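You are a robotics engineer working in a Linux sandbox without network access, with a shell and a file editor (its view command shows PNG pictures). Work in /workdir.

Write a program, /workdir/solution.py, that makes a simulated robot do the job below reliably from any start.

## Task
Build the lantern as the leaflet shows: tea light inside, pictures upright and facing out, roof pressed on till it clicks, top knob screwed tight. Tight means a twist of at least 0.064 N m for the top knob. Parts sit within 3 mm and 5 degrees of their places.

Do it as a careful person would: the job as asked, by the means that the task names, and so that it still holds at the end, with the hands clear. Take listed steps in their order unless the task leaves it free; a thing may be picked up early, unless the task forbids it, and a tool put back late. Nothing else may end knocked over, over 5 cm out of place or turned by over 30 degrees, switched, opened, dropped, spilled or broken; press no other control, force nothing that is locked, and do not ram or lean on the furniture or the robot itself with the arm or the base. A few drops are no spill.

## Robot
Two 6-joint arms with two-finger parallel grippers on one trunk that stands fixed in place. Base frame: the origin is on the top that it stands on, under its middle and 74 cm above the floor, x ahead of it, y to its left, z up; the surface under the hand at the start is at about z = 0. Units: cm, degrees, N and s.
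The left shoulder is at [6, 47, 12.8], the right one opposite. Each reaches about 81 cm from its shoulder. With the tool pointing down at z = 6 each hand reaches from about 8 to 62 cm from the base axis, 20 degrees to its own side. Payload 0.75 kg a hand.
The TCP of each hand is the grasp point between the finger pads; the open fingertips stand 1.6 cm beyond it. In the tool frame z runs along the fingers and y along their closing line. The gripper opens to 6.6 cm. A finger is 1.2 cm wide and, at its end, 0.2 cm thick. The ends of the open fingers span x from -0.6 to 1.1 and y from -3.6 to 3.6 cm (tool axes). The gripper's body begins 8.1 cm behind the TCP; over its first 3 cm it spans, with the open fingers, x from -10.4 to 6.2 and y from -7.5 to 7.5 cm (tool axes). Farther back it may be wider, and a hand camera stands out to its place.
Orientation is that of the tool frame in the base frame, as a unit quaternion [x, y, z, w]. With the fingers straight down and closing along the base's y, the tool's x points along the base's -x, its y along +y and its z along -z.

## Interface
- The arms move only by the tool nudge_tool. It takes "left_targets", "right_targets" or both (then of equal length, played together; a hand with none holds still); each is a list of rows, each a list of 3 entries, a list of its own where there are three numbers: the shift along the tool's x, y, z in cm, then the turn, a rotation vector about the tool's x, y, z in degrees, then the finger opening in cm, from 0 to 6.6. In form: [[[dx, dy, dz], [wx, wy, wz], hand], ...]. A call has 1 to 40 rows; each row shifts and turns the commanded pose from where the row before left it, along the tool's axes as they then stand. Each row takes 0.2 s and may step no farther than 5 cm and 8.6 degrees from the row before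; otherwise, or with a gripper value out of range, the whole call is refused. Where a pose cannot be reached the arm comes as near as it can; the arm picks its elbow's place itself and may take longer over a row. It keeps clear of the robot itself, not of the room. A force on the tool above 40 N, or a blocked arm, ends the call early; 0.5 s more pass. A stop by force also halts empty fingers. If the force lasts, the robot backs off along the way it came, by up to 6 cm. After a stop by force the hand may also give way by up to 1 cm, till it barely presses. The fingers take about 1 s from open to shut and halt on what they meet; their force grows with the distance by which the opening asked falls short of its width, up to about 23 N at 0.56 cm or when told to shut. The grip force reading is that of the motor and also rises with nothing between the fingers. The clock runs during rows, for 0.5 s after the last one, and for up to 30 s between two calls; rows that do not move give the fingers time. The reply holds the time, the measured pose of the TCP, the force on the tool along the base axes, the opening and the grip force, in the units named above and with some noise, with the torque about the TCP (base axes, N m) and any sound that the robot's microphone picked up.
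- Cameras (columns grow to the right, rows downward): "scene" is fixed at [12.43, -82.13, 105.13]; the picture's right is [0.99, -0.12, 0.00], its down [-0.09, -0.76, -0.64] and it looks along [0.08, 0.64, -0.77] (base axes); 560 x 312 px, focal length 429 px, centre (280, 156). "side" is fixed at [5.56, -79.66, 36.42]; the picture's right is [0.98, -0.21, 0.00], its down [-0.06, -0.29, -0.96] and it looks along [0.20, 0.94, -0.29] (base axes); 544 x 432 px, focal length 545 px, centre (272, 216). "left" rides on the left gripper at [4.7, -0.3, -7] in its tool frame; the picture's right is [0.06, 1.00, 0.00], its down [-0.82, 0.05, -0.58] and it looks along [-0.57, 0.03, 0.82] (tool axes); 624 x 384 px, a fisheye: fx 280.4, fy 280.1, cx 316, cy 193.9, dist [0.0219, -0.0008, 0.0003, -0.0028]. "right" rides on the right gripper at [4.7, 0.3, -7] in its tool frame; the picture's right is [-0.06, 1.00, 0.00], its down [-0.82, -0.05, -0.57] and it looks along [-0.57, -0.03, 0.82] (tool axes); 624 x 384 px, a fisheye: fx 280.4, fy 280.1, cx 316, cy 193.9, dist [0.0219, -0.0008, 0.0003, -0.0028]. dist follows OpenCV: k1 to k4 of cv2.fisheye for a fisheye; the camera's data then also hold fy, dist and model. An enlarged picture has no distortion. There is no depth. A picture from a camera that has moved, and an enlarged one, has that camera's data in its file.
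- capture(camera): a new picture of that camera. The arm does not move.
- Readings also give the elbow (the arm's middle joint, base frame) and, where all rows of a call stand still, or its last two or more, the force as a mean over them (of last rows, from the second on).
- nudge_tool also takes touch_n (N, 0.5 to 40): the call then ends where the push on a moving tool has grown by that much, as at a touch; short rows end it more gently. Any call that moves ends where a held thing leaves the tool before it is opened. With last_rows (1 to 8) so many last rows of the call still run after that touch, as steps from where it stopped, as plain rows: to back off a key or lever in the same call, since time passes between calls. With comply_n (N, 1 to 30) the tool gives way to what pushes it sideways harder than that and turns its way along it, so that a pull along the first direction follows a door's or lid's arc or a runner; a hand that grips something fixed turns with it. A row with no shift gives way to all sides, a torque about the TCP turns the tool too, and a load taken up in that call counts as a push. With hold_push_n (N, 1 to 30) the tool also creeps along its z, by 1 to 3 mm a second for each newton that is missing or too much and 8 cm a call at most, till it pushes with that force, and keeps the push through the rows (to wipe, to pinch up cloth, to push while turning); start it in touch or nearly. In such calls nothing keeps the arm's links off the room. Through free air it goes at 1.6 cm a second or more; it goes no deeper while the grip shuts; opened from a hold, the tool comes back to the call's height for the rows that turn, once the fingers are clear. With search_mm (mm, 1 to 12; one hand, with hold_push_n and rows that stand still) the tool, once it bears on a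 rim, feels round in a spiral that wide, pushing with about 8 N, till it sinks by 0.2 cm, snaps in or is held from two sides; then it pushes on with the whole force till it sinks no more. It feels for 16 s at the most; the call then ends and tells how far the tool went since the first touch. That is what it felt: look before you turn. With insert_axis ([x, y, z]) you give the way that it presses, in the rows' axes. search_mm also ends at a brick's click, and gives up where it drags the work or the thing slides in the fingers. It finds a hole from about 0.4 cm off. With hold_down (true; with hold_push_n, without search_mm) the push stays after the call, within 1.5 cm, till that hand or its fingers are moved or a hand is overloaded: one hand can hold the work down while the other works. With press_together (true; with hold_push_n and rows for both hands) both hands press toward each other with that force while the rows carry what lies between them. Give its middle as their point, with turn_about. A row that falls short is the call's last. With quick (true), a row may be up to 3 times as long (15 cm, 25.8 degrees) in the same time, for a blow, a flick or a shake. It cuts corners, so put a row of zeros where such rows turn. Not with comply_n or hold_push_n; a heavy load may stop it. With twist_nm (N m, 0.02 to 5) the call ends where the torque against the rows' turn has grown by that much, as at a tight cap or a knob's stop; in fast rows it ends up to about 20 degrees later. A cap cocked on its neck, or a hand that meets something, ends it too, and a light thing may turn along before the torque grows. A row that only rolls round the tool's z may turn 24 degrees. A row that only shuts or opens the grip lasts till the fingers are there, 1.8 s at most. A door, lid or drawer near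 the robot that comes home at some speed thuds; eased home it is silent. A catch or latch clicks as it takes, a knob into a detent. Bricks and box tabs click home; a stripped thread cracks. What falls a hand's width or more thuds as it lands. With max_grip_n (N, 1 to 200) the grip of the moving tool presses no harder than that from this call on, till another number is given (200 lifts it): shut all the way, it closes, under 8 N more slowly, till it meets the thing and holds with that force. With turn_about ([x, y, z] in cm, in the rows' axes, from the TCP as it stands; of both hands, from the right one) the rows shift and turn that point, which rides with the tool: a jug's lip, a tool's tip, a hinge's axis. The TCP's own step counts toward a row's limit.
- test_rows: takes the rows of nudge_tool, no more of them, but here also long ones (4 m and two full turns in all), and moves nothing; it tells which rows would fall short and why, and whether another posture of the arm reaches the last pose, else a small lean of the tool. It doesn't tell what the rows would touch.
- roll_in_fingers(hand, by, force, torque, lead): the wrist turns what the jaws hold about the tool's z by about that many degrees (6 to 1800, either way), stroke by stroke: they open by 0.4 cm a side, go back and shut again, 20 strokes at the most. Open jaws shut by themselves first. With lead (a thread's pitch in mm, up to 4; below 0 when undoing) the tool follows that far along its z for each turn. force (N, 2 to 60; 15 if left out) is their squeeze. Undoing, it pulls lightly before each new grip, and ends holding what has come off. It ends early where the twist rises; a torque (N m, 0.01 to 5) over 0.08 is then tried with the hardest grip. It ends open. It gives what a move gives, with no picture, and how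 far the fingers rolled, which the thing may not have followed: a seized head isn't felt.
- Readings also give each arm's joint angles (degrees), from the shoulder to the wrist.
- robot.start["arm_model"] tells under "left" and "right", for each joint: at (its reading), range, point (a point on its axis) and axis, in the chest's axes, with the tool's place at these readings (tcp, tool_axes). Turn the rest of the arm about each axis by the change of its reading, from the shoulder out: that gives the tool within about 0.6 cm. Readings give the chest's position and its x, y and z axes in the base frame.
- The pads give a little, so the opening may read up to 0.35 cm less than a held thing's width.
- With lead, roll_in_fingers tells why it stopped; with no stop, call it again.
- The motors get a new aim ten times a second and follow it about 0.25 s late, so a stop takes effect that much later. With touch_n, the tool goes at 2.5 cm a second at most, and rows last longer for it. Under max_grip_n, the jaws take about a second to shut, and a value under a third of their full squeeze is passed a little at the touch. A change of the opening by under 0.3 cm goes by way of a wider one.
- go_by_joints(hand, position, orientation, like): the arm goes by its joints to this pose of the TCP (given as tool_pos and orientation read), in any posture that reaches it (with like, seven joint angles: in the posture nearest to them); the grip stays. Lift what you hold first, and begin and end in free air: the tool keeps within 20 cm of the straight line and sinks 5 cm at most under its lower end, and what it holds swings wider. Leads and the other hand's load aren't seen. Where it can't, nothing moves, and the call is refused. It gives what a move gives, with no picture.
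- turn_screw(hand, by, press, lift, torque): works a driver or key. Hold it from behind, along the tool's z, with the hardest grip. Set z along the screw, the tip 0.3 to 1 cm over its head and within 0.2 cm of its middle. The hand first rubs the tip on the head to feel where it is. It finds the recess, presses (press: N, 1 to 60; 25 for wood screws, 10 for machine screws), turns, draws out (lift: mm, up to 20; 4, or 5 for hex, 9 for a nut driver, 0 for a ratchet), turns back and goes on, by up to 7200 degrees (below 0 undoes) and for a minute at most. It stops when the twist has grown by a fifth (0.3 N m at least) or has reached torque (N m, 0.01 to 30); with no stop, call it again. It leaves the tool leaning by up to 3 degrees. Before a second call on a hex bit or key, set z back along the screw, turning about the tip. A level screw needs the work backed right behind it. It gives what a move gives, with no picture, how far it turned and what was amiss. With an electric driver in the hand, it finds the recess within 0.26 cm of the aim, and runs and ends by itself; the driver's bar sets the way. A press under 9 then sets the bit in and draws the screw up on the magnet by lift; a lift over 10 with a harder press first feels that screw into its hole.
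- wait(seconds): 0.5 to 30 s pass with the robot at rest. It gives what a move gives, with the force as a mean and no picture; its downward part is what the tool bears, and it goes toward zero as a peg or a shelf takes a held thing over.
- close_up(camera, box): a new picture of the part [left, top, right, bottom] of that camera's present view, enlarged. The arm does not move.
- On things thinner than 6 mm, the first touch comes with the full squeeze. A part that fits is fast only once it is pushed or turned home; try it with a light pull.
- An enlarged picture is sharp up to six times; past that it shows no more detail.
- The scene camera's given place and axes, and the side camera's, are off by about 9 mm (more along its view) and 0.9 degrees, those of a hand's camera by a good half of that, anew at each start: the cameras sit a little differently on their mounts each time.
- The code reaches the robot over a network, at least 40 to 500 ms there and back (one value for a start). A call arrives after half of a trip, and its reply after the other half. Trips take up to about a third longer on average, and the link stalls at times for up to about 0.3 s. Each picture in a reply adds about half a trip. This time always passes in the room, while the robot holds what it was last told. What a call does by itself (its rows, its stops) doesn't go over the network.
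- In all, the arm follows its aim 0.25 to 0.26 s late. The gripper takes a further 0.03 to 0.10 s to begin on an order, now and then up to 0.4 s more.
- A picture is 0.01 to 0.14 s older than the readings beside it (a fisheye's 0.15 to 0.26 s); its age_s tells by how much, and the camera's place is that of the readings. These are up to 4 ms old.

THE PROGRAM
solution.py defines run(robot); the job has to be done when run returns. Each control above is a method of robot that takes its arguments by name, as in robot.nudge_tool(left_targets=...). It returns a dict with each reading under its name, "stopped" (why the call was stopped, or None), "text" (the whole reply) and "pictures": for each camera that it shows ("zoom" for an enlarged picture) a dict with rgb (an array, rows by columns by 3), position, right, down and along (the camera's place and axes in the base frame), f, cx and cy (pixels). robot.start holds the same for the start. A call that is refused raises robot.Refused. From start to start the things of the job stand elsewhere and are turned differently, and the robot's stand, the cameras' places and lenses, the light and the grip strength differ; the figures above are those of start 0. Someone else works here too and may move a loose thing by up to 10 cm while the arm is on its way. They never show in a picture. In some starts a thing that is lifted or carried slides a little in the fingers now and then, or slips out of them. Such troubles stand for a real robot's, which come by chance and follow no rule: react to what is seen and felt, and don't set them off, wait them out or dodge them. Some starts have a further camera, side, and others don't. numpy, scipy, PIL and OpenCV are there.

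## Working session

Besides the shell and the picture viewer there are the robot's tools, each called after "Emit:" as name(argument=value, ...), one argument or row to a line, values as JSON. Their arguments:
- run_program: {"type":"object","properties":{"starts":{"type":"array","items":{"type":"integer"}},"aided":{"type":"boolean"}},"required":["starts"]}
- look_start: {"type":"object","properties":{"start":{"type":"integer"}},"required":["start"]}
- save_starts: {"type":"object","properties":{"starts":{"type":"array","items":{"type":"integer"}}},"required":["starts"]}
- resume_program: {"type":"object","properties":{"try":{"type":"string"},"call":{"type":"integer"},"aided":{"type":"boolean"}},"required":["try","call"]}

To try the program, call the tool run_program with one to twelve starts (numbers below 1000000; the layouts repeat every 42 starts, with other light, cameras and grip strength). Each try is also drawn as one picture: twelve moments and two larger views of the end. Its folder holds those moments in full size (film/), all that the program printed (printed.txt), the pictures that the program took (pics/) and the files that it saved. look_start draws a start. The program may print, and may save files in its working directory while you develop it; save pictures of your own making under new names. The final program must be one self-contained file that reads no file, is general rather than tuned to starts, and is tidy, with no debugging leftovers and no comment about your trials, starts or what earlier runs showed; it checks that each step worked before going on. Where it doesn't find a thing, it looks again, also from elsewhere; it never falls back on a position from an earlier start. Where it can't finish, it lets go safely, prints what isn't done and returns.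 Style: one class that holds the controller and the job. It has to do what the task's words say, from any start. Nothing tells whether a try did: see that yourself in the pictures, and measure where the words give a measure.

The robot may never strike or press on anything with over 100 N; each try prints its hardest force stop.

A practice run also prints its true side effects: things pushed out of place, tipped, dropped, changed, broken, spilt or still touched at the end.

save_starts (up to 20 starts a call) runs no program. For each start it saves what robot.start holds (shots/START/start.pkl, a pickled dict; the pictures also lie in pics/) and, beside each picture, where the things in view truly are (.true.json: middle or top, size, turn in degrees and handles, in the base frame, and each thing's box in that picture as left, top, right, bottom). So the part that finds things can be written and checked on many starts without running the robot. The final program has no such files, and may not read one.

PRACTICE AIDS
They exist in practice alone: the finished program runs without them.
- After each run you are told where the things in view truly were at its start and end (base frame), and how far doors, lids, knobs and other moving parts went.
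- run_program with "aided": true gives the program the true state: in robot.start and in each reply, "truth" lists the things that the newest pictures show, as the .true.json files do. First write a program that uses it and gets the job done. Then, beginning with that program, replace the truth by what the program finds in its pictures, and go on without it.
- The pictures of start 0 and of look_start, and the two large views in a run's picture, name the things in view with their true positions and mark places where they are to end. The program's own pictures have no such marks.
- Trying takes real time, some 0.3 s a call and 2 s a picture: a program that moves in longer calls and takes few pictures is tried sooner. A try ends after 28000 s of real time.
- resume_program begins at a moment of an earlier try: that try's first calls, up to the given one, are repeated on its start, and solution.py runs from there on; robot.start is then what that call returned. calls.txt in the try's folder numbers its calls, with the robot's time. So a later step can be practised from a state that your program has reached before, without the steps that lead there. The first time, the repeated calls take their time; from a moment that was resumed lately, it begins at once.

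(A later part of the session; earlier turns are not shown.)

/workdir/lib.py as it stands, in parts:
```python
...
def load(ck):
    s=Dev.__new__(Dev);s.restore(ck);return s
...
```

```bash
cd /workdir && cat > an9.py <<'E'
import pickle,sys
for run in sys.argv[1:]:
    tape=pickle.load(open(f'runs/{run}/tape.pkl','rb')); last=None; print(run)
    for n,(name,kw,r) in enumerate(tape):
        h=[l for l in r['text'].split('\n') if 'heard' in l]
        if h: print(n,h)
        t={x['name'].split()[-1]:x for x in r.get('truth') or []}
        if 'roof' in t and t['roof']['centre'][2]>11:
            cur=[(k,t[k]['centre'],t[k]['yaw'],t[k]['tilt'],t[k]['foot_top_z']) for k in('frame','roof','knob') if k in t]
            key=str(t['roof'])
            if key!=last: print(n,*cur)
            last=key
E
python3 an9.py 027_start1 027_start2 027_start5 027_start18 | cut -c1-220; grep -E "st\[3(3[89]|4[0-9])\]|W\[3[34]" runs/027_start2/printed.txt | cut -c1-170; grep -E "st\[3(6[89]|7[0-9])\]|W\[3[67]" runs/027_start18/printed.txt | cut -c1-170
```

```text
027_start1
311 ('frame', [19.4, -5.1, 5.1], -90.0, 0, [0.4, 9.8]) ('roof', [19.2, -4.9, 15.8], 0.0, 1, [13.0, 18.6]) ('knob', [33.4, -29.6, 1.7], 24.0, 0, [0.0, 3.4])
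312 ('frame', [19.4, -5.1, 5.1], -90.0, 0, [0.4, 9.8]) ('roof', [19.3, -4.9, 15.8], 0.0, 1, [13.0, 18.6]) ('knob', [33.4, -29.6, 1.7], 24.0, 0, [0.0, 3.4])
315 ('frame', [19.4, -5.1, 5.1], -90.0, 0, [0.4, 9.8]) ('roof', [19.4, -5.1, 14.6], 0.0, 1, [11.8, 17.4]) ('knob', [33.4, -29.6, 1.7], 24.0, 0, [0.0, 3.4])
316 ('frame', [19.4, -5.1, 5.1], -90.0, 0, [0.4, 9.8]) ('roof', [19.5, -5.0, 13.8], 0.0, 0, [11.0, 16.6]) ('knob', [33.4, -29.6, 1.7], 24.0, 0, [0.0, 3.4])
317 ('frame', [19.4, -5.1, 5.1], -90.0, 0, [0.4, 9.8]) ('roof', [19.5, -5.0, 13.5], -1.0, 0, [10.7, 16.3]) ('knob', [33.4, -29.6, 1.7], 24.0, 0, [0.0, 3.4])
318 ('frame', [19.4, -5.1, 5.1], -90.0, 0, [0.4, 9.8]) ('roof', [19.5, -5.0, 13.3], -1.0, 0, [10.5, 16.1]) ('knob', [33.4, -29.6, 1.7], 24.0, 0, [0.0, 3.4])
320 ('frame', [19.4, -5.1, 5.1], -90.0, 0, [0.4, 9.8]) ('roof', [19.5, -4.9, 13.3], -1.0, 0, [10.5, 16.1]) ('knob', [33.4, -29.6, 1.7], 24.0, 0, [0.0, 3.4])
321 ('frame', [19.4, -5.1, 5.1], -90.0, 0, [0.4, 9.8]) ('roof', [19.5, -5.0, 12.9], 0.0, 0, [10.1, 15.7]) ('knob', [33.4, -29.6, 1.7], 24.0, 0, [0.0, 3.4])
322 ('frame', [19.4, -5.1, 5.1], -90.0, 0, [0.4, 9.8]) ('roof', [19.6, -5.0, 12.2], 0.0, 1, [9.4, 15.1]) ('knob', [33.4, -29.6, 1.7], 24.0, 0, [0.0, 3.4])
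323 ('frame', [19.5, -5.0, 5.1], -90.0, 0, [0.4, 9.8]) ('roof', [19.6, -5.0, 12.1], 0.0, 1, [9.2, 14.9]) ('knob', [33.4, -29.6, 1.7], 24.0, 0, [0.0, 3.4])
324 ['heard: snap']
324 ('frame', [19.6, -5.0, 5.1], -90.0, 0, [0.4, 9.9]) ('roof', [19.6, -5.0, 11.9], 0.0, 1, [9.1, 14.7]) ('knob', [33.4, -29.6, 1.7], 24.0, 0, [0.0, 3.4])
325 ('frame', [19.6, -5.1, 5.1], -90.0, 0, [0.4, 9.9]) ('roof', [19.6, -5.1, 11.9], 0.0, 1, [9.1, 14.7]) ('knob', [33.4, -29.6, 1.7], 24.0, 0, [0.0, 3.4])
326 ('frame', [19.6, -5.1, 5.1], -90.0, 0, [0.4, 9.8]) ('roof', [19.6, -5.1, 11.9], 0.0, 0, [9.1, 14.7]) ('knob', [33.4, -29.6, 1.7], 24.0, 0, [0.0, 3.4])
328 ('frame', [19.6, -5.1, 5.1], -90.0, 0, [0.4, 9.8]) ('roof', [19.6, -5.1, 11.9], 0.0, 0, [9.1, 14.6]) ('knob', [33.4, -29.6, 1.7], 24.0, 0, [0.0, 3.4])
331 ('frame', [19.5, -5.0, 5.1], -91.0, 0, [0.4, 9.8]) ('roof', [19.5, -5.0, 11.9], 0.0, 0, [9.1, 14.6]) ('knob', [33.4, -29.6, 1.7], 24.0, 0, [0.0, 3.4])
366 ('frame', [19.4, -5.1, 5.1], -90.0, 0, [0.4, 9.8]) ('roof', [19.4, -5.1, 11.9], 0.0, 0, [9.1, 14.6]) ('knob', [19.4, -5.1, 16.3], -132.0, 0, [14.6, 18.0])
367 ('frame', [19.5, -5.0, 5.1], -90.0, 0, [0.4, 9.8]) ('roof', [19.5, -5.0, 11.9], 0.0, 0, [9.1, 14.6]) ('knob', [19.5, -5.0, 16.1], -132.0, 0, [14.4, 17.8])
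368 ('frame', [19.5, -5.0, 5.1], -90.0, 0, [0.4, 9.8]) ('roof', [19.5, -5.0, 11.9], 1.0, 0, [9.1, 14.6]) ('knob', [19.5, -5.0, 16.1], -132.0, 0, [14.4, 17.8])
385 ('frame', [19.5, -5.1, 5.1], -90.0, 0, [0.4, 9.8]) ('roof', [19.5, -5.1, 11.9], 1.0, 0, [9.1, 14.6]) ('knob', [19.5, -5.1, 16.1], 100.0, 0, [14.4, 17.8])
387 ('frame', [19.5, -5.1, 5.1], -90.0, 0, [0.4, 9.8]) ('roof', [19.5, -5.1, 11.9], 0.0, 0, [9.1, 14.6]) ('knob', [19.5, -5.1, 16.1], 79.0, 0, [14.4, 17.8])
395 ('frame', [19.5, -5.1, 5.1], -90.0, 0, [0.4, 9.8]) ('roof', [19.5, -5.0, 11.9], 0.0, 0, [9.1, 14.6]) ('knob', [19.5, -5.0, 16.1], -1.0, 0, [14.4, 17.8])
410 ('frame', [19.5, -5.1, 5.1], -90.0, 1, [0.4, 9.9]) ('roof', [19.5, -5.2, 11.9], 0.0, 1, [9.1, 14.7]) ('knob', [19.5, -5.2, 16.1], -50.0, 1, [14.4, 17.8])
411 ('frame', [19.5, -5.1, 5.1], -90.0, 1, [0.4, 9.9]) ('roof', [19.5, -5.1, 11.9], 0.0, 1, [9.1, 14.7]) ('knob', [19.5, -5.2, 16.1], -60.0, 0, [14.4, 17.8])
412 ('frame', [19.5, -5.1, 5.1], -90.0, 0, [0.4, 9.9]) ('roof', [19.5, -5.1, 11.9], 0.0, 0, [9.1, 14.7]) ('knob', [19.4, -5.2, 16.1], -70.0, 0, [14.4, 17.8])
413 ('frame', [19.5, -5.1, 5.1], -90.0, 0, [0.4, 9.9]) ('roof', [19.4, -5.1, 11.9], 0.0, 0, [9.1, 14.7]) ('knob', [19.4, -5.1, 16.1], -80.0, 0, [14.4, 17.8])
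414 ('frame', [19.5, -5.0, 5.1], -90.0, 0, [0.4, 9.8]) ('roof', [19.5, -5.0, 11.9], 0.0, 0, [9.1, 14.7]) ('knob', [19.4, -5.0, 16.1], -90.0, 0, [14.4, 17.8])
416 ('frame', [19.5, -5.1, 5.1], -90.0, 0, [0.4, 9.8]) ('roof', [19.5, -5.1, 11.9], 0.0, 0, [9.1, 14.6]) ('knob', [19.5, -5.1, 16.0], -110.0, 0, [14.3, 17.7])
417 ('frame', [19.4, -5.1, 5.1], -90.0, 0, [0.4, 9.8]) ('roof', [19.4, -5.1, 11.9], 0.0, 0, [9.1, 14.6]) ('knob', [19.4, -5.1, 16.0], -120.0, 0, [14.3, 17.7])
420 ('frame', [19.4, -5.1, 5.1], -90.0, 0, [0.4, 9.9]) ('roof', [19.4, -5.1, 11.9], 0.0, 0, [9.1, 14.7]) ('knob', [19.4, -5.1, 16.0], -150.0, 0, [14.3, 17.8])
426 ('frame', [19.4, -5.1, 5.1], -90.0, 1, [0.4, 9.9]) ('roof', [19.3, -5.1, 11.9], 0.0, 1, [9.1, 14.7]) ('knob', [19.3, -5.1, 16.0], 150.0, 1, [14.3, 17.8])
427 ('frame', [19.4, -5.1, 5.1], -90.0, 0, [0.4, 9.9]) ('roof', [19.4, -5.1, 11.9], 0.0, 0, [9.1, 14.7]) ('knob', [19.3, -5.0, 16.0], 140.0, 1, [14.3, 17.8])
428 ('frame', [19.4, -5.1, 5.1], -90.0, 0, [0.4, 9.9]) ('roof', [19.4, -5.0, 11.9], 0.0, 0, [9.1, 14.7]) ('knob', [19.3, -5.0, 16.0], 130.0, 1, [14.3, 17.8])
429 ('frame', [19.4, -5.1, 5.1], -90.0, 0, [0.4, 9.9]) ('roof', [19.4, -5.0, 11.9], 0.0, 1, [9.1, 14.7]) ('knob', [19.3, -5.0, 16.0], 120.0, 1, [14.3, 17.8])
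430 ('frame', [19.4, -5.0, 5.2], -90.0, 1, [0.4, 9.9]) ('roof', [19.3, -5.0, 11.9], 0.0, 1, [9.1, 14.7]) ('knob', [19.3, -5.0, 16.1], 110.0, 1, [14.3, 17.8])
431 ('frame', [19.4, -5.0, 5.2], -90.0, 1, [0.4, 9.9]) ('roof', [19.3, -5.0, 11.9], 0.0, 1, [9.1, 14.8]) ('knob', [19.3, -5.0, 16.1], 100.0, 1, [14.3, 17.8])
432 ('frame', [19.4, -5.0, 5.2], -90.0, 1, [0.4, 9.9]) ('roof', [19.4, -5.0, 11.9], 0.0, 1, [9.1, 14.8]) ('knob', [19.3, -5.0, 16.0], 90.0, 1, [14.3, 17.8])
434 ('frame', [19.4, -5.0, 5.2], -90.0, 0, [0.4, 9.9]) ('roof', [19.4, -5.0, 11.9], 0.0, 0, [9.1, 14.7]) ('knob', [19.4, -5.0, 16.0], 70.0, 1, [14.3, 17.8])
437 ('frame', [19.5, -5.0, 5.1], -90.0, 0, [0.4, 9.8]) ('roof', [19.5, -5.0, 11.9], 0.0, 0, [9.1, 14.7]) ('knob', [19.5, -5.0, 16.0], 40.0, 0, [14.3, 17.7])
438 ('frame', [19.4, -5.0, 5.1], -90.0, 0, [0.4, 9.8]) ('roof', [19.4, -5.0, 11.9], 0.0, 0, [9.1, 14.7]) ('knob', [19.4, -5.0, 16.0], 30.0, 0, [14.3, 17.7])
439 ('frame', [19.4, -5.0, 5.1], -90.0, 0, [0.4, 9.8]) ('roof', [19.4, -5.0, 11.9], 0.0, 0, [9.1, 14.6]) ('knob', [19.4, -5.0, 16.0], 30.0, 0, [14.3, 17.7])
448 ('frame', [19.5, -5.1, 5.1], -90.0, 0, [0.4, 9.8]) ('roof', [19.5, -5.1, 11.9], 0.0, 0, [9.1, 14.7]) ('knob', [19.5, -5.1, 16.0], 30.0, 0, [14.3, 17.7])
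449 ('frame', [19.5, -5.1, 5.1], -90.0, 0, [0.4, 9.8]) ('roof', [19.4, -5.1, 11.9], 0.0, 0, [9.1, 14.7]) ('knob', [19.4, -5.1, 16.0], 20.0, 0, [14.3, 17.7])
451 ('frame', [19.4, -5.1, 5.2], -90.0, 0, [0.4, 9.9]) ('roof', [19.4, -5.0, 11.9], 0.0, 0, [9.1, 14.7]) ('knob', [19.4, -5.0, 16.0], 0.0, 0, [14.3, 17.7])
452 ('frame', [19.4, -5.0, 5.2], -90.0, 1, [0.4, 9.9]) ('roof', [19.4, -5.0, 11.9], 0.0, 1, [9.1, 14.8]) ('knob', [19.3, -5.0, 16.0], -10.0, 1, [14.3, 17.7])
455 ('frame', [19.5, -5.0, 5.2], -90.0, 1, [0.4, 10.0]) ('roof', [19.4, -5.0, 12.0], 0.0, 1, [9.2, 14.8]) ('knob', [19.4, -4.9, 16.1], -40.0, 1, [14.3, 17.8])
456 ('frame', [19.5, -5.0, 5.2], -90.0, 1, [0.4, 10.0]) ('roof', [19.4, -4.9, 12.0], 0.0, 1, [9.2, 14.8]) ('knob', [19.4, -4.9, 16.0], -50.0, 1, [14.3, 17.8])
457 ('frame', [19.4, -5.0, 5.2], -90.0, 1, [0.5, 10.0]) ('roof', [19.4, -5.0, 12.0], 0.0, 1, [9.2, 14.8]) ('knob', [19.4, -4.9, 16.0], -60.0, 1, [14.3, 17.8])
458 ('frame', [19.4, -5.0, 5.2], -90.0, 1, [0.4, 10.0]) ('roof', [19.4, -4.9, 12.0], 0.0, 1, [9.2, 14.8]) ('knob', [19.4, -4.9, 16.0], -69.0, 1, [14.3, 17.7])
459 ('frame', [19.4, -5.0, 5.2], -90.0, 1, [0.4, 9.9]) ('roof', [19.4, -5.0, 12.0], 0.0, 1, [9.1, 14.8]) ('knob', [19.4, -4.9, 16.0], -80.0, 1, [14.3, 17.7])
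460 ('frame', [19.5, -5.0, 5.2], -90.0, 1, [0.4, 9.9]) ('roof', [19.4, -4.9, 11.9], 0.0, 1, [9.1, 14.8]) ('knob', [19.4, -4.9, 16.0], -90.0, 1, [14.3, 17.7])
461 ('frame', [19.5, -5.0, 5.2], -90.0, 1, [0.4, 9.9]) ('roof', [19.5, -4.9, 11.9], 0.0, 1, [9.1, 14.8]) ('knob', [19.4, -4.9, 16.0], -100.0, 1, [14.3, 17.7])
463 ('frame', [19.5, -5.0, 5.2], -90.0, 1, [0.4, 9.9]) ('roof', [19.5, -4.9, 11.9], 0.0, 1, [9.1, 14.7]) ('knob', [19.4, -4.9, 16.0], -120.0, 1, [14.3, 17.7])
465 ('frame', [19.5, -5.0, 5.2], -90.0, 1, [0.4, 9.9]) ('roof', [19.4, -4.9, 11.9], 0.0, 1, [9.1, 14.8]) ('knob', [19.4, -4.9, 16.0], -140.0, 1, [14.3, 17.7])
469 ('frame', [19.5, -5.0, 5.1], -90.0, 1, [0.4, 9.9]) ('roof', [19.5, -5.0, 11.9], 0.0, 1, [9.1, 14.7]) ('knob', [19.5, -4.9, 15.9], -180.0, 1, [14.2, 17.7])
474 ('frame', [19.5, -5.0, 5.1], -90.0, 0, [0.4, 9.9]) ('roof', [19.5, -5.0, 11.9], 0.0, 0, [9.1, 14.7]) ('knob', [19.5, -4.9, 15.9], 131.0, 1, [14.2, 17.6])
477 ('frame', [19.5, -5.0, 5.1], -90.0, 0, [0.4, 9.8]) ('roof', [19.5, -5.0, 11.9], 0.0, 0, [9.1, 14.6]) ('knob', [19.5, -5.0, 15.9], 111.0, 0, [14.2, 17.6])
486 ('frame', [19.4, -5.0, 5.1], -90.0, 0, [0.4, 9.8]) ('roof', [19.4, -5.0, 11.9], 0.0, 0, [9.1, 14.6]) ('knob', [19.4, -5.0, 15.9], 111.0, 0, [14.2, 17.6])
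487 ('frame', [19.4, -5.0, 5.1], -90.0, 0, [0.4, 9.8]) ('roof', [19.4, -4.9, 11.9], 0.0, 0, [9.1, 14.6]) ('knob', [19.4, -4.9, 15.9], 101.0, 0, [14.2, 17.6])
489 ('frame', [19.4, -5.0, 5.1], -90.0, 0, [0.4, 9.8]) ('roof', [19.4, -4.9, 11.9], 0.0, 0, [9.1, 14.7]) ('knob', [19.4, -4.9, 15.9], 81.0, 0, [14.2, 17.6])
492 ('frame', [19.5, -5.0, 5.1], -90.0, 0, [0.4, 9.8]) ('roof', [19.5, -4.9, 11.9], 0.0, 0, [9.1, 14.7]) ('knob', [19.5, -4.9, 15.9], 51.0, 0, [14.2, 17.6])
493 ('frame', [19.4, -5.0, 5.1], -90.0, 0, [0.4, 9.9]) ('roof', [19.4, -4.9, 11.9], 0.0, 0, [9.1, 14.7]) ('knob', [19.4, -4.9, 15.9], 41.0, 0, [14.2, 17.6])
494 ('frame', [19.5, -4.9, 5.1], -90.0, 0, [0.4, 9.9]) ('roof', [19.5, -4.9, 11.9], 0.0, 0, [9.1, 14.7]) ('knob', [19.5, -4.9, 15.9], 31.0, 0, [14.2, 17.6])
496 ('frame', [19.4, -5.0, 5.1], -90.0, 0, [0.4, 9.9]) ('roof', [19.4, -5.0, 11.9], 0.0, 0, [9.1, 14.7]) ('knob', [19.5, -5.0, 15.9], 11.0, 0, [14.2, 17.6])
497 ('frame', [19.5, -5.0, 5.1], -90.0, 0, [0.4, 9.9]) ('roof', [19.5, -4.9, 11.9], 0.0, 0, [9.1, 14.7]) ('knob', [19.5, -4.9, 15.9], 1.0, 0, [14.2, 17.6])
506 ('frame', [19.5, -5.0, 5.1], -90.0, 0, [0.4, 9.9]) ('roof', [19.5, -5.0, 11.9], 0.0, 1, [9.1, 14.7]) ('knob', [19.5, -4.9, 15.9], -89.0, 1, [14.1, 17.6])
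507 ('frame', [19.5, -5.0, 5.1], -90.0, 0, [0.4, 9.9]) ('roof', [19.5, -5.0, 11.9], 0.0, 0, [9.1, 14.7]) ('knob', [19.5, -4.9, 15.9], -99.0, 1, [14.1, 17.6])
513 ('frame', [19.5, -5.1, 5.1], -90.0, 0, [0.4, 9.8]) ('roof', [19.5, -5.1, 11.9], 0.0, 0, [9.1, 14.7]) ('knob', [19.5, -5.1, 15.8], -160.0, 0, [14.1, 17.5])
514 ('frame', [19.5, -5.1, 5.1], -90.0, 0, [0.4, 9.8]) ('roof', [19.5, -5.1, 11.9], 0.0, 0, [9.1, 14.6]) ('knob', [19.5, -5.1, 15.8], -160.0, 0, [14.1, 17.5])
523 ('frame', [19.5, -5.0, 5.1], -90.0, 0, [0.4, 9.8]) ('roof', [19.5, -5.0, 11.9], 0.0, 0, [9.1, 14.6]) ('knob', [19.5, -5.0, 15.8], -160.0, 0, [14.1, 17.5])
526 ('frame', [19.5, -5.0, 5.1], -90.0, 0, [0.4, 9.8]) ('roof', [19.5, -5.0, 11.9], 0.0, 0, [9.1, 14.7]) ('knob', [19.5, -5.0, 15.8], 177.0, 0, [14.1, 17.5])
530 ('frame', [19.5, -5.0, 5.1], -90.0, 0, [0.4, 9.9]) ('roof', [19.5, -5.0, 11.9], 0.0, 1, [9.1, 14.7]) ('knob', [19.5, -4.9, 15.8], 137.0, 1, [14.1, 17.5])
534 ('frame', [19.4, -5.0, 5.2], -90.0, 1, [0.4, 9.9]) ('roof', [19.5, -4.9, 11.9], 0.0, 1, [9.1, 14.7]) ('knob', [19.5, -4.9, 15.8], 97.0, 1, [14.1, 17.5])
535 ('frame', [19.5, -5.0, 5.1], -90.0, 1, [0.4, 9.9]) ('roof', [19.5, -5.0, 11.9], 0.0, 1, [9.1, 14.7]) ('knob', [19.5, -4.9, 15.8], 87.0, 1, [14.1, 17.5])
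536 ('frame', [19.5, -5.0, 5.1], -90.0, 0, [0.4, 9.9]) ('roof', [19.5, -5.0, 11.9], 0.0, 0, [9.1, 14.7]) ('knob', [19.5, -5.0, 15.8], 77.0, 0, [14.1, 17.5])
538 ('frame', [19.4, -5.0, 5.1], -90.0, 0, [0.4, 9.9]) ('roof', [19.4, -5.0, 11.9], 0.0, 0, [9.1, 14.7]) ('knob', [19.4, -5.0, 15.8], 57.0, 0, [14.1, 17.5])
541 ('frame', [19.5, -5.0, 5.1], -90.0, 0, [0.4, 9.8]) ('roof', [19.5, -5.0, 11.9], 0.0, 0, [9.1, 14.7]) ('knob', [19.4, -5.0, 15.8], 41.0, 0, [14.0, 17.5])
545 ('frame', [19.5, -5.0, 5.1], -90.0, 0, [0.4, 9.9]) ('roof', [19.4, -5.0, 11.9], 0.0, 0, [9.1, 14.7]) ('knob', [19.4, -5.0, 15.8], 8.0, 0, [14.0, 17.5])
550 ('frame', [19.5, -5.0, 5.1], -90.0, 0, [0.4, 9.9]) ('roof', [19.5, -5.0, 11.9], 0.0, 0, [9.1, 14.7]) ('knob', [19.5, -5.0, 15.7], -42.0, 0, [14.0, 17.4])
554 ('frame', [19.5, -5.0, 5.1], -90.0, 0, [0.4, 9.8]) ('roof', [19.5, -5.0, 11.9], 0.0, 0, [9.1, 14.6]) ('knob', [19.5, -5.0, 15.7], -73.0, 0, [14.0, 17.4])
566 ('frame', [19.4, -5.0, 5.1], -90.0, 0, [0.4, 9.8]) ('roof', [19.4, -5.0, 11.9], 0.0, 0, [9.1, 14.6]) ('knob', [19.4, -5.0, 15.7], -103.0, 0, [14.0, 17.4])
567 ('frame', [19.4, -5.0, 5.1], -90.0, 0, [0.4, 9.8]) ('roof', [19.4, -5.0, 11.9], 0.0, 0, [9.1, 14.7]) ('knob', [19.4, -5.0, 15.7], -112.0, 0, [14.0, 17.4])
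570 ('frame', [19.5, -5.0, 5.1], -90.0, 0, [0.4, 9.9]) ('roof', [19.5, -5.0, 11.9], 0.0, 0, [9.1, 14.7]) ('knob', [19.5, -5.0, 15.7], -143.0, 0, [14.0, 17.4])
572 ('frame', [19.5, -5.1, 5.2], -90.0, 0, [0.4, 9.9]) ('roof', [19.5, -5.1, 11.9], 0.0, 0, [9.2, 14.7]) ('knob', [19.5, -5.1, 15.7], -163.0, 0, [14.0, 17.4])
573 ('frame', [19.5, -5.1, 5.2], -90.0, 0, [0.4, 9.9]) ('roof', [19.5, -5.0, 11.9], 0.0, 0, [9.2, 14.7]) ('knob', [19.5, -5.0, 15.7], -173.0, 0, [14.0, 17.4])
574 ('frame', [19.5, -5.0, 5.1], -90.0, 0, [0.4, 9.9]) ('roof', [19.5, -5.0, 11.9], 0.0, 0, [9.1, 14.7]) ('knob', [19.5, -5.0, 15.7], 177.0, 0, [14.0, 17.4])
575 ('frame', [19.5, -5.0, 5.1], -90.0, 0, [0.4, 9.9]) ('roof', [19.4, -5.0, 11.9], 0.0, 0, [9.1, 14.7]) ('knob', [19.4, -5.0, 15.7], 167.0, 0, [14.0, 17.4])
577 ('frame', [19.5, -5.0, 5.1], -90.0, 0, [0.4, 9.8]) ('roof', [19.5, -5.0, 11.9], 0.0, 0, [9.1, 14.7]) ('knob', [19.5, -5.0, 15.7], 147.0, 0, [14.0, 17.4])
579 ('frame', [19.5, -5.0, 5.1], -90.0, 0, [0.4, 9.9]) ('roof', [19.4, -5.0, 11.9], 0.0, 0, [9.1, 14.7]) ('knob', [19.4, -5.0, 15.7], 127.0, 0, [14.0, 17.4])
589 ('frame', [19.5, -5.0, 5.1], -90.0, 0, [0.4, 9.8]) ('roof', [19.5, -5.0, 11.9], 0.0, 0, [9.1, 14.7]) ('knob', [19.5, -5.0, 15.6], 26.0, 0, [13.9, 17.3])
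591 ('frame', [19.4, -5.0, 5.1], -90.0, 0, [0.4, 9.8]) ('roof', [19.4, -5.0, 11.9], 0.0, 0, [9.1, 14.7]) ('knob', [19.4, -5.0, 15.6], 7.0, 0, [13.9, 17.3])
592 ('frame', [19.5, -5.0, 5.1], -90.0, 0, [0.4, 9.8]) ('roof', [19.5, -5.0, 11.9], 0.0, 0, [9.1, 14.6]) ('knob', [19.5, -5.0, 15.6], 7.0, 0, [13.9, 17.3])
601 ('frame', [19.5, -5.0, 5.1], -90.0, 0, [0.4, 9.8]) ('roof', [19.4, -5.0, 11.9], 0.0, 0, [9.1, 14.6]) ('knob', [19.4, -5.0, 15.6], 7.0, 0, [13.9, 17.3])
603 ('frame', [19.4, -5.0, 5.1], -90.0, 0, [0.4, 9.8]) ('roof', [19.4, -5.0, 11.9], 0.0, 0, [9.1, 14.7]) ('knob', [19.4, -5.0, 15.6], -13.0, 0, [13.9, 17.3])
609 ('frame', [19.4, -5.0, 5.1], -90.0, 1, [0.4, 9.9]) ('roof', [19.4, -5.0, 11.9], 0.0, 1, [9.1, 14.7]) ('knob', [19.4, -4.9, 15.6], -73.0, 1, [13.9, 17.3])
610 ('frame', [19.4, -5.0, 5.1], -90.0, 1, [0.4, 9.9]) ('roof', [19.4, -4.9, 11.9], 0.0, 1, [9.1, 14.7]) ('knob', [19.4, -4.9, 15.6], -83.0, 1, [13.9, 17.3])
611 ('frame', [19.4, -5.0, 5.1], -90.0, 1, [0.4, 9.9]) ('roof', [19.5, -5.0, 11.9], 0.0, 1, [9.1, 14.7]) ('knob', [19.5, -4.9, 15.6], -93.0, 1, [13.9, 17.3])
< truncated lines 99-462 >
...5.0, 16.1], -104.0, 0, [14.4, 17.8])
460 ('frame', [19.4, 15.1, 5.1], -90.0, 0, [0.4, 9.8]) ('roof', [19.5, 15.0, 12.0], -1.0, 1, [9.2, 14.8]) ('knob', [19.5, 15.1, 16.1], -113.0, 1, [14.4, 17.8])
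461 ('frame', [19.4, 15.1, 5.1], -90.0, 0, [0.4, 9.8]) ('roof', [19.5, 15.0, 12.0], 0.0, 1, [9.2, 14.8]) ('knob', [19.5, 15.1, 16.1], -124.0, 1, [14.4, 17.8])
462 ('frame', [19.4, 15.1, 5.1], -90.0, 0, [0.4, 9.8]) ('roof', [19.5, 15.1, 12.0], 0.0, 1, [9.2, 14.8]) ('knob', [19.5, 15.1, 16.1], -133.0, 1, [14.4, 17.8])
464 ('frame', [19.4, 15.1, 5.1], -90.0, 0, [0.4, 9.8]) ('roof', [19.5, 15.1, 12.0], 0.0, 1, [9.2, 14.9]) ('knob', [19.5, 15.1, 16.1], -153.0, 1, [14.4, 17.8])
468 ('frame', [19.4, 15.1, 5.1], -90.0, 0, [0.4, 9.8]) ('roof', [19.5, 15.1, 12.1], 0.0, 1, [9.2, 15.0]) ('knob', [19.6, 15.1, 16.1], 166.0, 1, [14.4, 17.9])
470 ('frame', [19.4, 15.1, 5.1], -90.0, 0, [0.4, 9.8]) ('roof', [19.5, 15.1, 12.1], 0.0, 2, [9.2, 15.0]) ('knob', [19.6, 15.0, 16.1], 146.0, 2, [14.4, 17.9])
475 ('frame', [19.4, 15.1, 5.1], -90.0, 0, [0.4, 9.8]) ('roof', [19.5, 15.1, 12.1], 0.0, 2, [9.2, 15.1]) ('knob', [19.6, 15.0, 16.1], 96.0, 2, [14.4, 17.9])
479 ('frame', [19.4, 15.1, 5.1], -90.0, 0, [0.4, 9.8]) ('roof', [19.4, 15.1, 12.2], 0.0, 2, [9.2, 15.1]) ('knob', [19.5, 15.0, 16.2], 56.0, 2, [14.4, 17.9])
480 ('frame', [19.4, 15.1, 5.1], -90.0, 0, [0.4, 9.8]) ('roof', [19.5, 15.0, 12.2], 0.0, 2, [9.2, 15.1]) ('knob', [19.5, 15.0, 16.2], 46.0, 2, [14.4, 17.9])
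481 ('frame', [19.4, 15.1, 5.1], -90.0, 0, [0.4, 9.8]) ('roof', [19.4, 15.0, 12.2], 0.0, 2, [9.2, 15.1]) ('knob', [19.5, 15.0, 16.2], 36.0, 2, [14.4, 17.9])
482 ('frame', [19.4, 15.1, 5.1], -90.0, 0, [0.4, 9.8]) ('roof', [19.4, 15.1, 12.2], 0.0, 2, [9.2, 15.1]) ('knob', [19.5, 15.0, 16.2], 26.0, 2, [14.4, 17.9])
483 ('frame', [19.4, 15.1, 5.1], -90.0, 0, [0.4, 9.8]) ('roof', [19.4, 15.1, 12.2], 0.0, 1, [9.3, 15.1]) ('knob', [19.5, 15.0, 16.2], 16.0, 2, [14.4, 17.9])
486 ('frame', [19.4, 15.1, 5.1], -90.0, 0, [0.4, 9.8]) ('roof', [19.5, 15.0, 12.0], 0.0, 0, [9.2, 14.7]) ('knob', [19.5, 15.0, 16.0], -4.0, 0, [14.3, 17.7])
495 ('frame', [19.4, 15.1, 5.1], -90.0, 0, [0.4, 9.8]) ('roof', [19.5, 15.0, 12.0], 0.0, 0, [9.2, 14.8]) ('knob', [19.5, 15.0, 16.0], -4.0, 0, [14.3, 17.7])
498 ('frame', [19.4, 15.1, 5.1], -90.0, 0, [0.4, 9.8]) ('roof', [19.5, 15.0, 12.0], 0.0, 1, [9.2, 14.8]) ('knob', [19.5, 15.0, 16.0], -34.0, 1, [14.3, 17.7])
500 ('frame', [19.4, 15.1, 5.1], -90.0, 0, [0.4, 9.8]) ('roof', [19.4, 15.0, 12.0], 0.0, 1, [9.2, 14.8]) ('knob', [19.5, 15.0, 16.0], -54.0, 1, [14.3, 17.7])
501 ('frame', [19.4, 15.1, 5.1], -90.0, 0, [0.4, 9.8]) ('roof', [19.5, 15.0, 12.0], 0.0, 1, [9.2, 14.9]) ('knob', [19.5, 15.1, 16.0], -64.0, 1, [14.3, 17.7])
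502 ('frame', [19.4, 15.1, 5.1], -90.0, 0, [0.4, 9.8]) ('roof', [19.4, 15.0, 12.0], 0.0, 1, [9.2, 14.9]) ('knob', [19.5, 15.0, 16.0], -74.0, 1, [14.3, 17.8])
503 ('frame', [19.4, 15.1, 5.1], -90.0, 0, [0.4, 9.8]) ('roof', [19.4, 15.0, 12.1], 0.0, 1, [9.2, 14.9]) ('knob', [19.5, 15.0, 16.0], -83.0, 1, [14.3, 17.8])
505 ('frame', [19.4, 15.1, 5.1], -90.0, 0, [0.4, 9.8]) ('roof', [19.5, 15.0, 12.1], 0.0, 1, [9.2, 14.9]) ('knob', [19.5, 15.0, 16.0], -104.0, 1, [14.3, 17.8])
506 ('frame', [19.4, 15.1, 5.1], -90.0, 0, [0.4, 9.8]) ('roof', [19.5, 15.0, 12.1], 0.0, 1, [9.2, 15.0]) ('knob', [19.6, 15.0, 16.0], -114.0, 2, [14.3, 17.8])
507 ('frame', [19.4, 15.1, 5.1], -90.0, 0, [0.4, 9.8]) ('roof', [19.5, 15.0, 12.1], 0.0, 2, [9.2, 15.0]) ('knob', [19.6, 15.0, 16.0], -123.0, 2, [14.3, 17.8])
509 ('frame', [19.4, 15.1, 5.1], -90.0, 0, [0.4, 9.8]) ('roof', [19.5, 15.1, 12.1], 0.0, 2, [9.2, 15.0]) ('knob', [19.6, 15.0, 16.1], -144.0, 2, [14.3, 17.8])
511 ('frame', [19.4, 15.1, 5.1], -90.0, 0, [0.4, 9.8]) ('roof', [19.5, 15.1, 12.1], 0.0, 2, [9.1, 15.1]) ('knob', [19.6, 15.0, 16.1], -164.0, 2, [14.3, 17.8])
512 ('frame', [19.4, 15.1, 5.1], -90.0, 0, [0.4, 9.8]) ('roof', [19.5, 15.1, 12.1], 0.0, 2, [9.2, 15.1]) ('knob', [19.6, 15.0, 16.1], -174.0, 2, [14.3, 17.8])
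515 ('frame', [19.4, 15.1, 5.1], -90.0, 0, [0.4, 9.8]) ('roof', [19.4, 15.1, 12.1], 0.0, 2, [9.2, 15.1]) ('knob', [19.5, 15.0, 16.1], 156.0, 2, [14.3, 17.8])
519 ('frame', [19.4, 15.1, 5.1], -90.0, 0, [0.4, 9.8]) ('roof', [19.4, 15.0, 12.1], 0.0, 2, [9.2, 15.1]) ('knob', [19.5, 14.9, 16.1], 116.0, 2, [14.3, 17.8])
520 ('frame', [19.4, 15.1, 5.1], -90.0, 0, [0.4, 9.8]) ('roof', [19.4, 15.0, 12.1], 0.0, 1, [9.2, 15.0]) ('knob', [19.5, 14.9, 16.0], 106.0, 2, [14.3, 17.8])
521 ('frame', [19.4, 15.1, 5.1], -90.0, 0, [0.4, 9.8]) ('roof', [19.4, 15.1, 12.1], 0.0, 1, [9.2, 15.0]) ('knob', [19.5, 15.0, 16.0], 96.0, 2, [14.3, 17.8])
522 ('frame', [19.4, 15.1, 5.1], -90.0, 0, [0.4, 9.8]) ('roof', [19.4, 15.0, 12.1], 0.0, 1, [9.2, 15.0]) ('knob', [19.5, 15.0, 16.0], 86.0, 1, [14.3, 17.8])
524 ('frame', [19.4, 15.1, 5.1], -90.0, 0, [0.4, 9.8]) ('roof', [19.4, 15.0, 12.0], 0.0, 0, [9.2, 14.7]) ('knob', [19.4, 15.0, 15.9], 76.0, 0, [14.2, 17.6])
533 ('frame', [19.4, 15.1, 5.1], -90.0, 0, [0.4, 9.8]) ('roof', [19.5, 15.0, 12.0], 0.0, 0, [9.2, 14.8]) ('knob', [19.5, 15.0, 15.9], 77.0, 0, [14.2, 17.6])
536 ('frame', [19.4, 15.1, 5.1], -90.0, 0, [0.4, 9.8]) ('roof', [19.5, 15.0, 12.0], 0.0, 1, [9.2, 14.8]) ('knob', [19.5, 15.0, 15.9], 47.0, 1, [14.2, 17.6])
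540 ('frame', [19.4, 15.1, 5.1], -90.0, 0, [0.4, 9.8]) ('roof', [19.5, 15.0, 12.0], 0.0, 1, [9.1, 14.8]) ('knob', [19.5, 15.0, 15.9], 7.0, 1, [14.2, 17.6])
541 ('frame', [19.4, 15.1, 5.1], -90.0, 0, [0.4, 9.8]) ('roof', [19.5, 15.0, 12.0], 0.0, 1, [9.1, 14.9]) ('knob', [19.5, 15.0, 15.9], -3.0, 1, [14.2, 17.6])
546 ('frame', [19.4, 15.1, 5.1], -90.0, 0, [0.4, 9.8]) ('roof', [19.5, 15.0, 12.0], 0.0, 2, [9.1, 14.9]) ('knob', [19.6, 15.0, 15.9], -53.0, 2, [14.1, 17.6])
547 ('frame', [19.4, 15.1, 5.1], -90.0, 0, [0.4, 9.8]) ('roof', [19.5, 15.0, 12.0], 0.0, 2, [9.1, 15.0]) ('knob', [19.6, 15.0, 15.9], -63.0, 2, [14.1, 17.6])
552 ('frame', [19.4, 15.1, 5.1], -90.0, 0, [0.4, 9.8]) ('roof', [19.5, 15.0, 12.1], 0.0, 2, [9.1, 15.0]) ('knob', [19.5, 15.0, 15.9], -113.0, 2, [14.2, 17.6])
553 ('frame', [19.4, 15.1, 5.1], -90.0, 0, [0.4, 9.8]) ('roof', [19.5, 15.0, 12.0], 0.0, 2, [9.1, 15.0]) ('knob', [19.5, 14.9, 15.9], -123.0, 2, [14.2, 17.6])
554 ('frame', [19.4, 15.1, 5.1], -90.0, 0, [0.4, 9.8]) ('roof', [19.4, 15.0, 12.1], 0.0, 2, [9.1, 15.0]) ('knob', [19.5, 15.0, 15.9], -133.0, 2, [14.2, 17.6])
555 ('frame', [19.4, 15.1, 5.1], -90.0, 0, [0.4, 9.8]) ('roof', [19.4, 15.0, 12.1], 0.0, 1, [9.1, 15.0]) ('knob', [19.5, 15.0, 15.9], -143.0, 2, [14.2, 17.6])
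557 ('frame', [19.4, 15.1, 5.1], -90.0, 0, [0.4, 9.8]) ('roof', [19.4, 15.0, 12.1], 0.0, 1, [9.2, 15.0]) ('knob', [19.5, 14.9, 15.9], -163.0, 1, [14.2, 17.6])
558 ('frame', [19.4, 15.1, 5.1], -90.0, 0, [0.4, 9.8]) ('roof', [19.4, 15.0, 12.1], 0.0, 1, [9.2, 14.9]) ('knob', [19.5, 14.9, 15.9], -173.0, 1, [14.2, 17.6])
559 ('frame', [19.4, 15.1, 5.1], -90.0, 0, [0.4, 9.8]) ('roof', [19.4, 15.0, 12.1], -1.0, 1, [9.2, 14.9]) ('knob', [19.5, 14.9, 15.9], 177.0, 1, [14.1, 17.6])
562 ('frame', [19.4, 15.1, 5.1], -90.0, 0, [0.4, 9.8]) ('roof', [19.4, 15.0, 12.0], 0.0, 0, [9.2, 14.7]) ('knob', [19.4, 15.0, 15.8], 157.0, 0, [14.1, 17.5])
571 ('frame', [19.4, 15.1, 5.1], -90.0, 0, [0.4, 9.8]) ('roof', [19.5, 15.0, 12.0], 0.0, 0, [9.2, 14.7]) ('knob', [19.5, 15.0, 15.8], 157.0, 0, [14.1, 17.5])
572 ('frame', [19.4, 15.1, 5.1], -90.0, 0, [0.4, 9.8]) ('roof', [19.5, 15.0, 12.0], 0.0, 0, [9.2, 14.8]) ('knob', [19.5, 15.0, 15.8], 148.0, 0, [14.1, 17.5])
574 ('frame', [19.4, 15.1, 5.1], -90.0, 0, [0.4, 9.8]) ('roof', [19.5, 15.0, 12.0], 0.0, 1, [9.2, 14.8]) ('knob', [19.5, 15.0, 15.8], 128.0, 1, [14.1, 17.5])
577 ('frame', [19.4, 15.1, 5.1], -90.0, 0, [0.4, 9.8]) ('roof', [19.5, 15.0, 12.0], 0.0, 1, [9.1, 14.8]) ('knob', [19.5, 15.0, 15.8], 97.0, 1, [14.1, 17.5])
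578 ('frame', [19.4, 15.1, 5.1], -90.0, 0, [0.4, 9.8]) ('roof', [19.5, 15.0, 12.0], 0.0, 1, [9.2, 14.8]) ('knob', [19.5, 15.0, 15.8], 87.0, 1, [14.1, 17.5])
579 ('frame', [19.4, 15.1, 5.1], -90.0, 0, [0.4, 9.8]) ('roof', [19.5, 15.0, 12.0], 0.0, 1, [9.1, 14.9]) ('knob', [19.5, 15.0, 15.8], 77.0, 1, [14.1, 17.5])
585 ('frame', [19.4, 15.1, 5.1], -90.0, 0, [0.4, 9.8]) ('roof', [19.5, 15.0, 12.0], 0.0, 2, [9.1, 15.0]) ('knob', [19.6, 15.0, 15.8], 17.0, 2, [14.1, 17.6])
588 ('frame', [19.4, 15.1, 5.1], -90.0, 0, [0.4, 9.8]) ('roof', [19.5, 15.0, 12.1], 0.0, 2, [9.1, 15.0]) ('knob', [19.5, 15.0, 15.8], -13.0, 2, [14.1, 17.6])
590 ('frame', [19.4, 15.1, 5.1], -90.0, 0, [0.4, 9.8]) ('roof', [19.4, 15.1, 12.1], 0.0, 2, [9.1, 15.0]) ('knob', [19.5, 15.0, 15.8], -32.0, 2, [14.1, 17.6])
594 ('frame', [19.4, 15.1, 5.1], -90.0, 0, [0.4, 9.8]) ('roof', [19.4, 15.0, 12.1], 0.0, 2, [9.2, 15.0]) ('knob', [19.5, 15.0, 15.8], -72.0, 2, [14.1, 17.6])
595 ('frame', [19.4, 15.1, 5.1], -90.0, 0, [0.4, 9.8]) ('roof', [19.4, 15.0, 12.1], 0.0, 1, [9.2, 15.0]) ('knob', [19.5, 15.0, 15.8], -83.0, 1, [14.1, 17.6])
599 ('frame', [19.4, 15.1, 5.1], -90.0, 0, [0.4, 9.8]) ('roof', [19.4, 15.0, 12.1], 0.0, 1, [9.2, 14.9]) ('knob', [19.4, 15.0, 15.8], -123.0, 1, [14.1, 17.5])
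600 ('frame', [19.4, 15.1, 5.1], -90.0, 0, [0.4, 9.8]) ('roof', [19.4, 15.0, 12.0], 0.0, 0, [9.2, 14.7]) ('knob', [19.4, 15.0, 15.7], -123.0, 0, [14.0, 17.4])
609 ('frame', [19.4, 15.1, 5.1], -90.0, 0, [0.4, 9.8]) ('roof', [19.4, 15.0, 12.0], 0.0, 0, [9.2, 14.8]) ('knob', [19.4, 15.0, 15.7], -122.0, 0, [14.0, 17.4])
613 ('frame', [19.4, 15.1, 5.1], -90.0, 0, [0.4, 9.8]) ('roof', [19.4, 15.0, 12.0], 0.0, 1, [9.2, 14.8]) ('knob', [19.5, 15.0, 15.7], -148.0, 1, [14.0, 17.4])
614 ('frame', [19.4, 15.1, 5.1], -90.0, 0, [0.4, 9.8]) ('roof', [19.5, 15.0, 12.0], 0.0, 1, [9.2, 14.8]) ('knob', [19.5, 15.0, 15.7], -151.0, 1, [14.0, 17.4])
615 ('frame', [19.4, 15.1, 5.1], -90.0, 0, [0.4, 9.8]) ('roof', [19.4, 15.0, 12.0], 0.0, 1, [9.2, 14.8]) ('knob', [19.5, 15.0, 15.7], -161.0, 1, [14.0, 17.4])
618 ('frame', [19.4, 15.1, 5.1], -90.0, 0, [0.4, 9.8]) ('roof', [19.5, 15.0, 12.0], 0.0, 1, [9.2, 14.9]) ('knob', [19.5, 15.0, 15.7], 169.0, 1, [14.0, 17.4])
620 ('frame', [19.4, 15.1, 5.1], -90.0, 0, [0.4, 9.8]) ('roof', [19.5, 15.0, 12.0], 0.0, 1, [9.1, 14.9]) ('knob', [19.5, 15.0, 15.7], 149.0, 1, [14.0, 17.5])
624 ('frame', [19.4, 15.1, 5.1], -90.0, 0, [0.4, 9.8]) ('roof', [19.5, 15.0, 12.0], 0.0, 2, [9.1, 15.0]) ('knob', [19.5, 15.0, 15.7], 109.0, 2, [14.0, 17.5])
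627 ('frame', [19.4, 15.1, 5.1], -90.0, 0, [0.4, 9.8]) ('roof', [19.5, 15.0, 12.1], 0.0, 2, [9.1, 15.0]) ('knob', [19.5, 15.0, 15.7], 79.0, 2, [14.0, 17.5])
628 ('frame', [19.4, 15.1, 5.1], -90.0, 0, [0.4, 9.8]) ('roof', [19.4, 15.0, 12.1], 0.0, 2, [9.1, 15.0]) ('knob', [19.5, 15.0, 15.7], 69.0, 2, [14.0, 17.5])
634 ('frame', [19.4, 15.1, 5.1], -90.0, 0, [0.4, 9.8]) ('roof', [19.4, 15.1, 12.1], 0.0, 2, [9.2, 15.0]) ('knob', [19.5, 15.0, 15.7], 9.0, 2, [14.0, 17.5])
635 ('frame', [19.4, 15.1, 5.1], -90.0, 0, [0.4, 9.8]) ('roof', [19.4, 15.1, 12.1], 0.0, 1, [9.2, 15.0]) ('knob', [19.5, 15.0, 15.8], -1.0, 2, [14.0, 17.5])
636 ('frame', [19.4, 15.1, 5.1], -90.0, 0, [0.4, 9.8]) ('roof', [19.4, 15.0, 12.1], 0.0, 1, [9.2, 15.0]) ('knob', [19.5, 15.0, 15.8], -11.0, 1, [14.0, 17.5])
638 ('frame', [19.4, 15.1, 5.1], -90.0, 0, [0.4, 9.8]) ('roof', [19.4, 15.1, 12.1], 0.0, 1, [9.2, 15.0]) ('knob', [19.4, 15.0, 15.7], -31.0, 1, [14.0, 17.5])
640 ('frame', [19.4, 15.1, 5.1], -90.0, 0, [0.4, 9.8]) ('roof', [19.4, 15.0, 12.0], 0.0, 0, [9.2, 14.7]) ('knob', [19.4, 15.0, 15.6], -41.0, 0, [13.9, 17.3])
650 ('frame', [19.4, 15.1, 5.1], -90.0, 0, [0.4, 9.8]) ('roof', [19.4, 15.0, 12.0], 0.0, 0, [9.2, 14.8]) ('knob', [19.4, 15.0, 15.6], -51.0, 0, [13.9, 17.3])
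653 ('frame', [19.4, 15.1, 5.1], -90.0, 0, [0.4, 9.8]) ('roof', [19.4, 15.0, 12.0], 0.0, 1, [9.2, 14.8]) ('knob', [19.5, 15.0, 15.6], -81.0, 1, [13.9, 17.3])
660 ('frame', [19.4, 15.0, 5.1], -90.0, 0, [0.4, 9.8]) ('roof', [19.4, 15.0, 12.0], 0.0, 1, [9.2, 14.9]) ('knob', [19.5, 15.0, 15.6], -151.0, 1, [13.9, 17.3])
665 ('frame', [19.4, 15.0, 5.1], -90.0, 0, [0.4, 9.8]) ('roof', [19.5, 15.0, 12.1], 0.0, 1, [9.1, 15.0]) ('knob', [19.5, 15.0, 15.6], 159.0, 1, [13.9, 17.4])
667 ('frame', [19.4, 15.1, 5.1], -90.0, 0, [0.4, 9.8]) ('roof', [19.5, 15.0, 12.1], 0.0, 2, [9.1, 15.0]) ('knob', [19.5, 15.0, 15.6], 139.0, 2, [13.9, 17.4])
672 ('frame', [19.4, 15.1, 5.1], -90.0, 0, [0.4, 9.8]) ('roof', [19.5, 15.0, 12.0], 0.0, 0, [9.2, 14.7]) ('knob', [19.5, 15.0, 15.6], 114.0, 0, [13.9, 17.3])
   W[335] top knob True [ 0.34  0.04  3.79 -0.63 -1.08 -0.49] hand [0.03 0.01 1.91] [  0.53   0.33 -57.29]
    st[338] -0.23 off [ 0.05 -0.04  1.95 -0.34 -0.16  0.14] lag [-0.24 -0.08 -0.12] F [1.2, -2.1, 3.1] 2.44
    st[339] -0.20 off [ 0.01  0.05  1.9   0.05 -0.02  0.14] lag [-0.18 -0.09 -0.26] F [-1.1, 1.2, 2.2] 2.44
   W[341] top knob True [-0.02  0.09  1.86 -0.25  0.18 -0.15] hand [0.02 0.01 1.94] [  0.3    0.34 -57.29]
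    st[342] -0.25 off [-0.05  0.09  1.69 -0.16  0.11 -0.16] lag [-0.11 -0.06 -0.34] F [-0.8, 1.7, 2.6] 2.44
    st[343] -0.25 off [-0.12  0.16  1.47  0.05  0.38 -0.01] lag [ 0.03 -0.01 -0.37] F [0.3, -0.4, 3.5] 2.44
    st[344] -0.25 off [-0.1   0.06  1.17  0.08  0.22 -0.03] lag [ 0.04  0.04 -0.33] F [-0.2, -1.5, 3.4] 2.44
    st[345] -0.25 off [-0.    0.04  0.83  0.03  0.12 -0.05] lag [ 0.04 -0.   -0.24] F [2.2, -4.8, 7.6] 2.46
    st[346] -0.25 off [-0.01  0.03  0.82 -0.07  0.19 -0.05] lag [ 0.06  0.   -0.48] F [0.6, -4.1, 10.3] 2.46
    st[347] -0.25 off [-0.04  0.02  0.82 -0.07  0.19  0.04] lag [ 0.07  0.03 -0.73] F [0.1, -2.0, 10.8] 2.46
    st[348] -0.25 off [-0.06  0.01  0.79 -0.31  0.24  0.03] lag [ 0.09  0.07 -0.94] F [-4.3, 5.3, 10.1] 2.46
   W[365] top knob True [-0.13  0.03  3.47  0.5  -0.76 -0.94] hand [0.   0.01 1.55] [  0.39   0.29 -57.29]
    st[368] -0.20 off [ 0.    0.02  1.99  0.04 -0.27  0.04] lag [-0.02  0.08  0.26] F [2.6, -8.3, 1.8] 2.42
    st[369] -0.20 off [-0.03 -0.06  1.75 -0.2   0.25  0.11] lag [-0.05  0.13  0.31] F [3.9, -9.4, 1.6] 2.42
   W[371] top knob True [-0.07 -0.05  1.78 -0.03  0.47  0.02] hand [0.01 0.01 1.54] [  0.11   0.2  -57.3 ]
    st[372] -0.25 off [ 0.   -0.01  1.61 -0.04  0.47  0.05] lag [-0.05  0.08  0.23] F [1.3, -5.2, 0.6] 2.42
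    st[373] -0.25 off [-0.   -0.02  1.59 -0.04  0.47  0.05] lag [-0.07  0.08  0.01] F [2.2, -6.5, 2.7] 2.42
    st[374] -0.25 off [ 0.08 -0.06  1.48 -0.26  0.32  0.07] lag [-0.15  0.02 -0.13] F [1.7, -3.0, 3.2] 2.42
    st[375] -0.25 off [ 0.1  -0.01  1.21 -0.26  0.31  0.12] lag [-0.16 -0.05 -0.11] F [1.1, -3.0, 3.4] 2.42
    st[376] -0.25 off [ 0.03  0.04  1.11 -0.35  0.1   0.13] lag [-0.11 -0.05 -0.27] F [0.6, -0.2, 2.2] 2.42
    st[377] -0.25 off [-0.    0.01  0.94 -0.35  0.09  0.16] lag [-0.1  -0.04 -0.35] F [0.7, -1.2, 5.4] 2.42
    st[378] -0.25 off [ 0.    0.    0.92 -0.37  0.09 -0.09] lag [-0.1  -0.04 -0.58] F [0.0, 2.9, 7.6] 2.42
    st[379] -0.25 off [-0.01 -0.01  0.91 -0.27  0.04 -0.1 ] lag [-0.11 -0.02 -0.82] F [-2.3, 6.6, 10.1] 2.42
```

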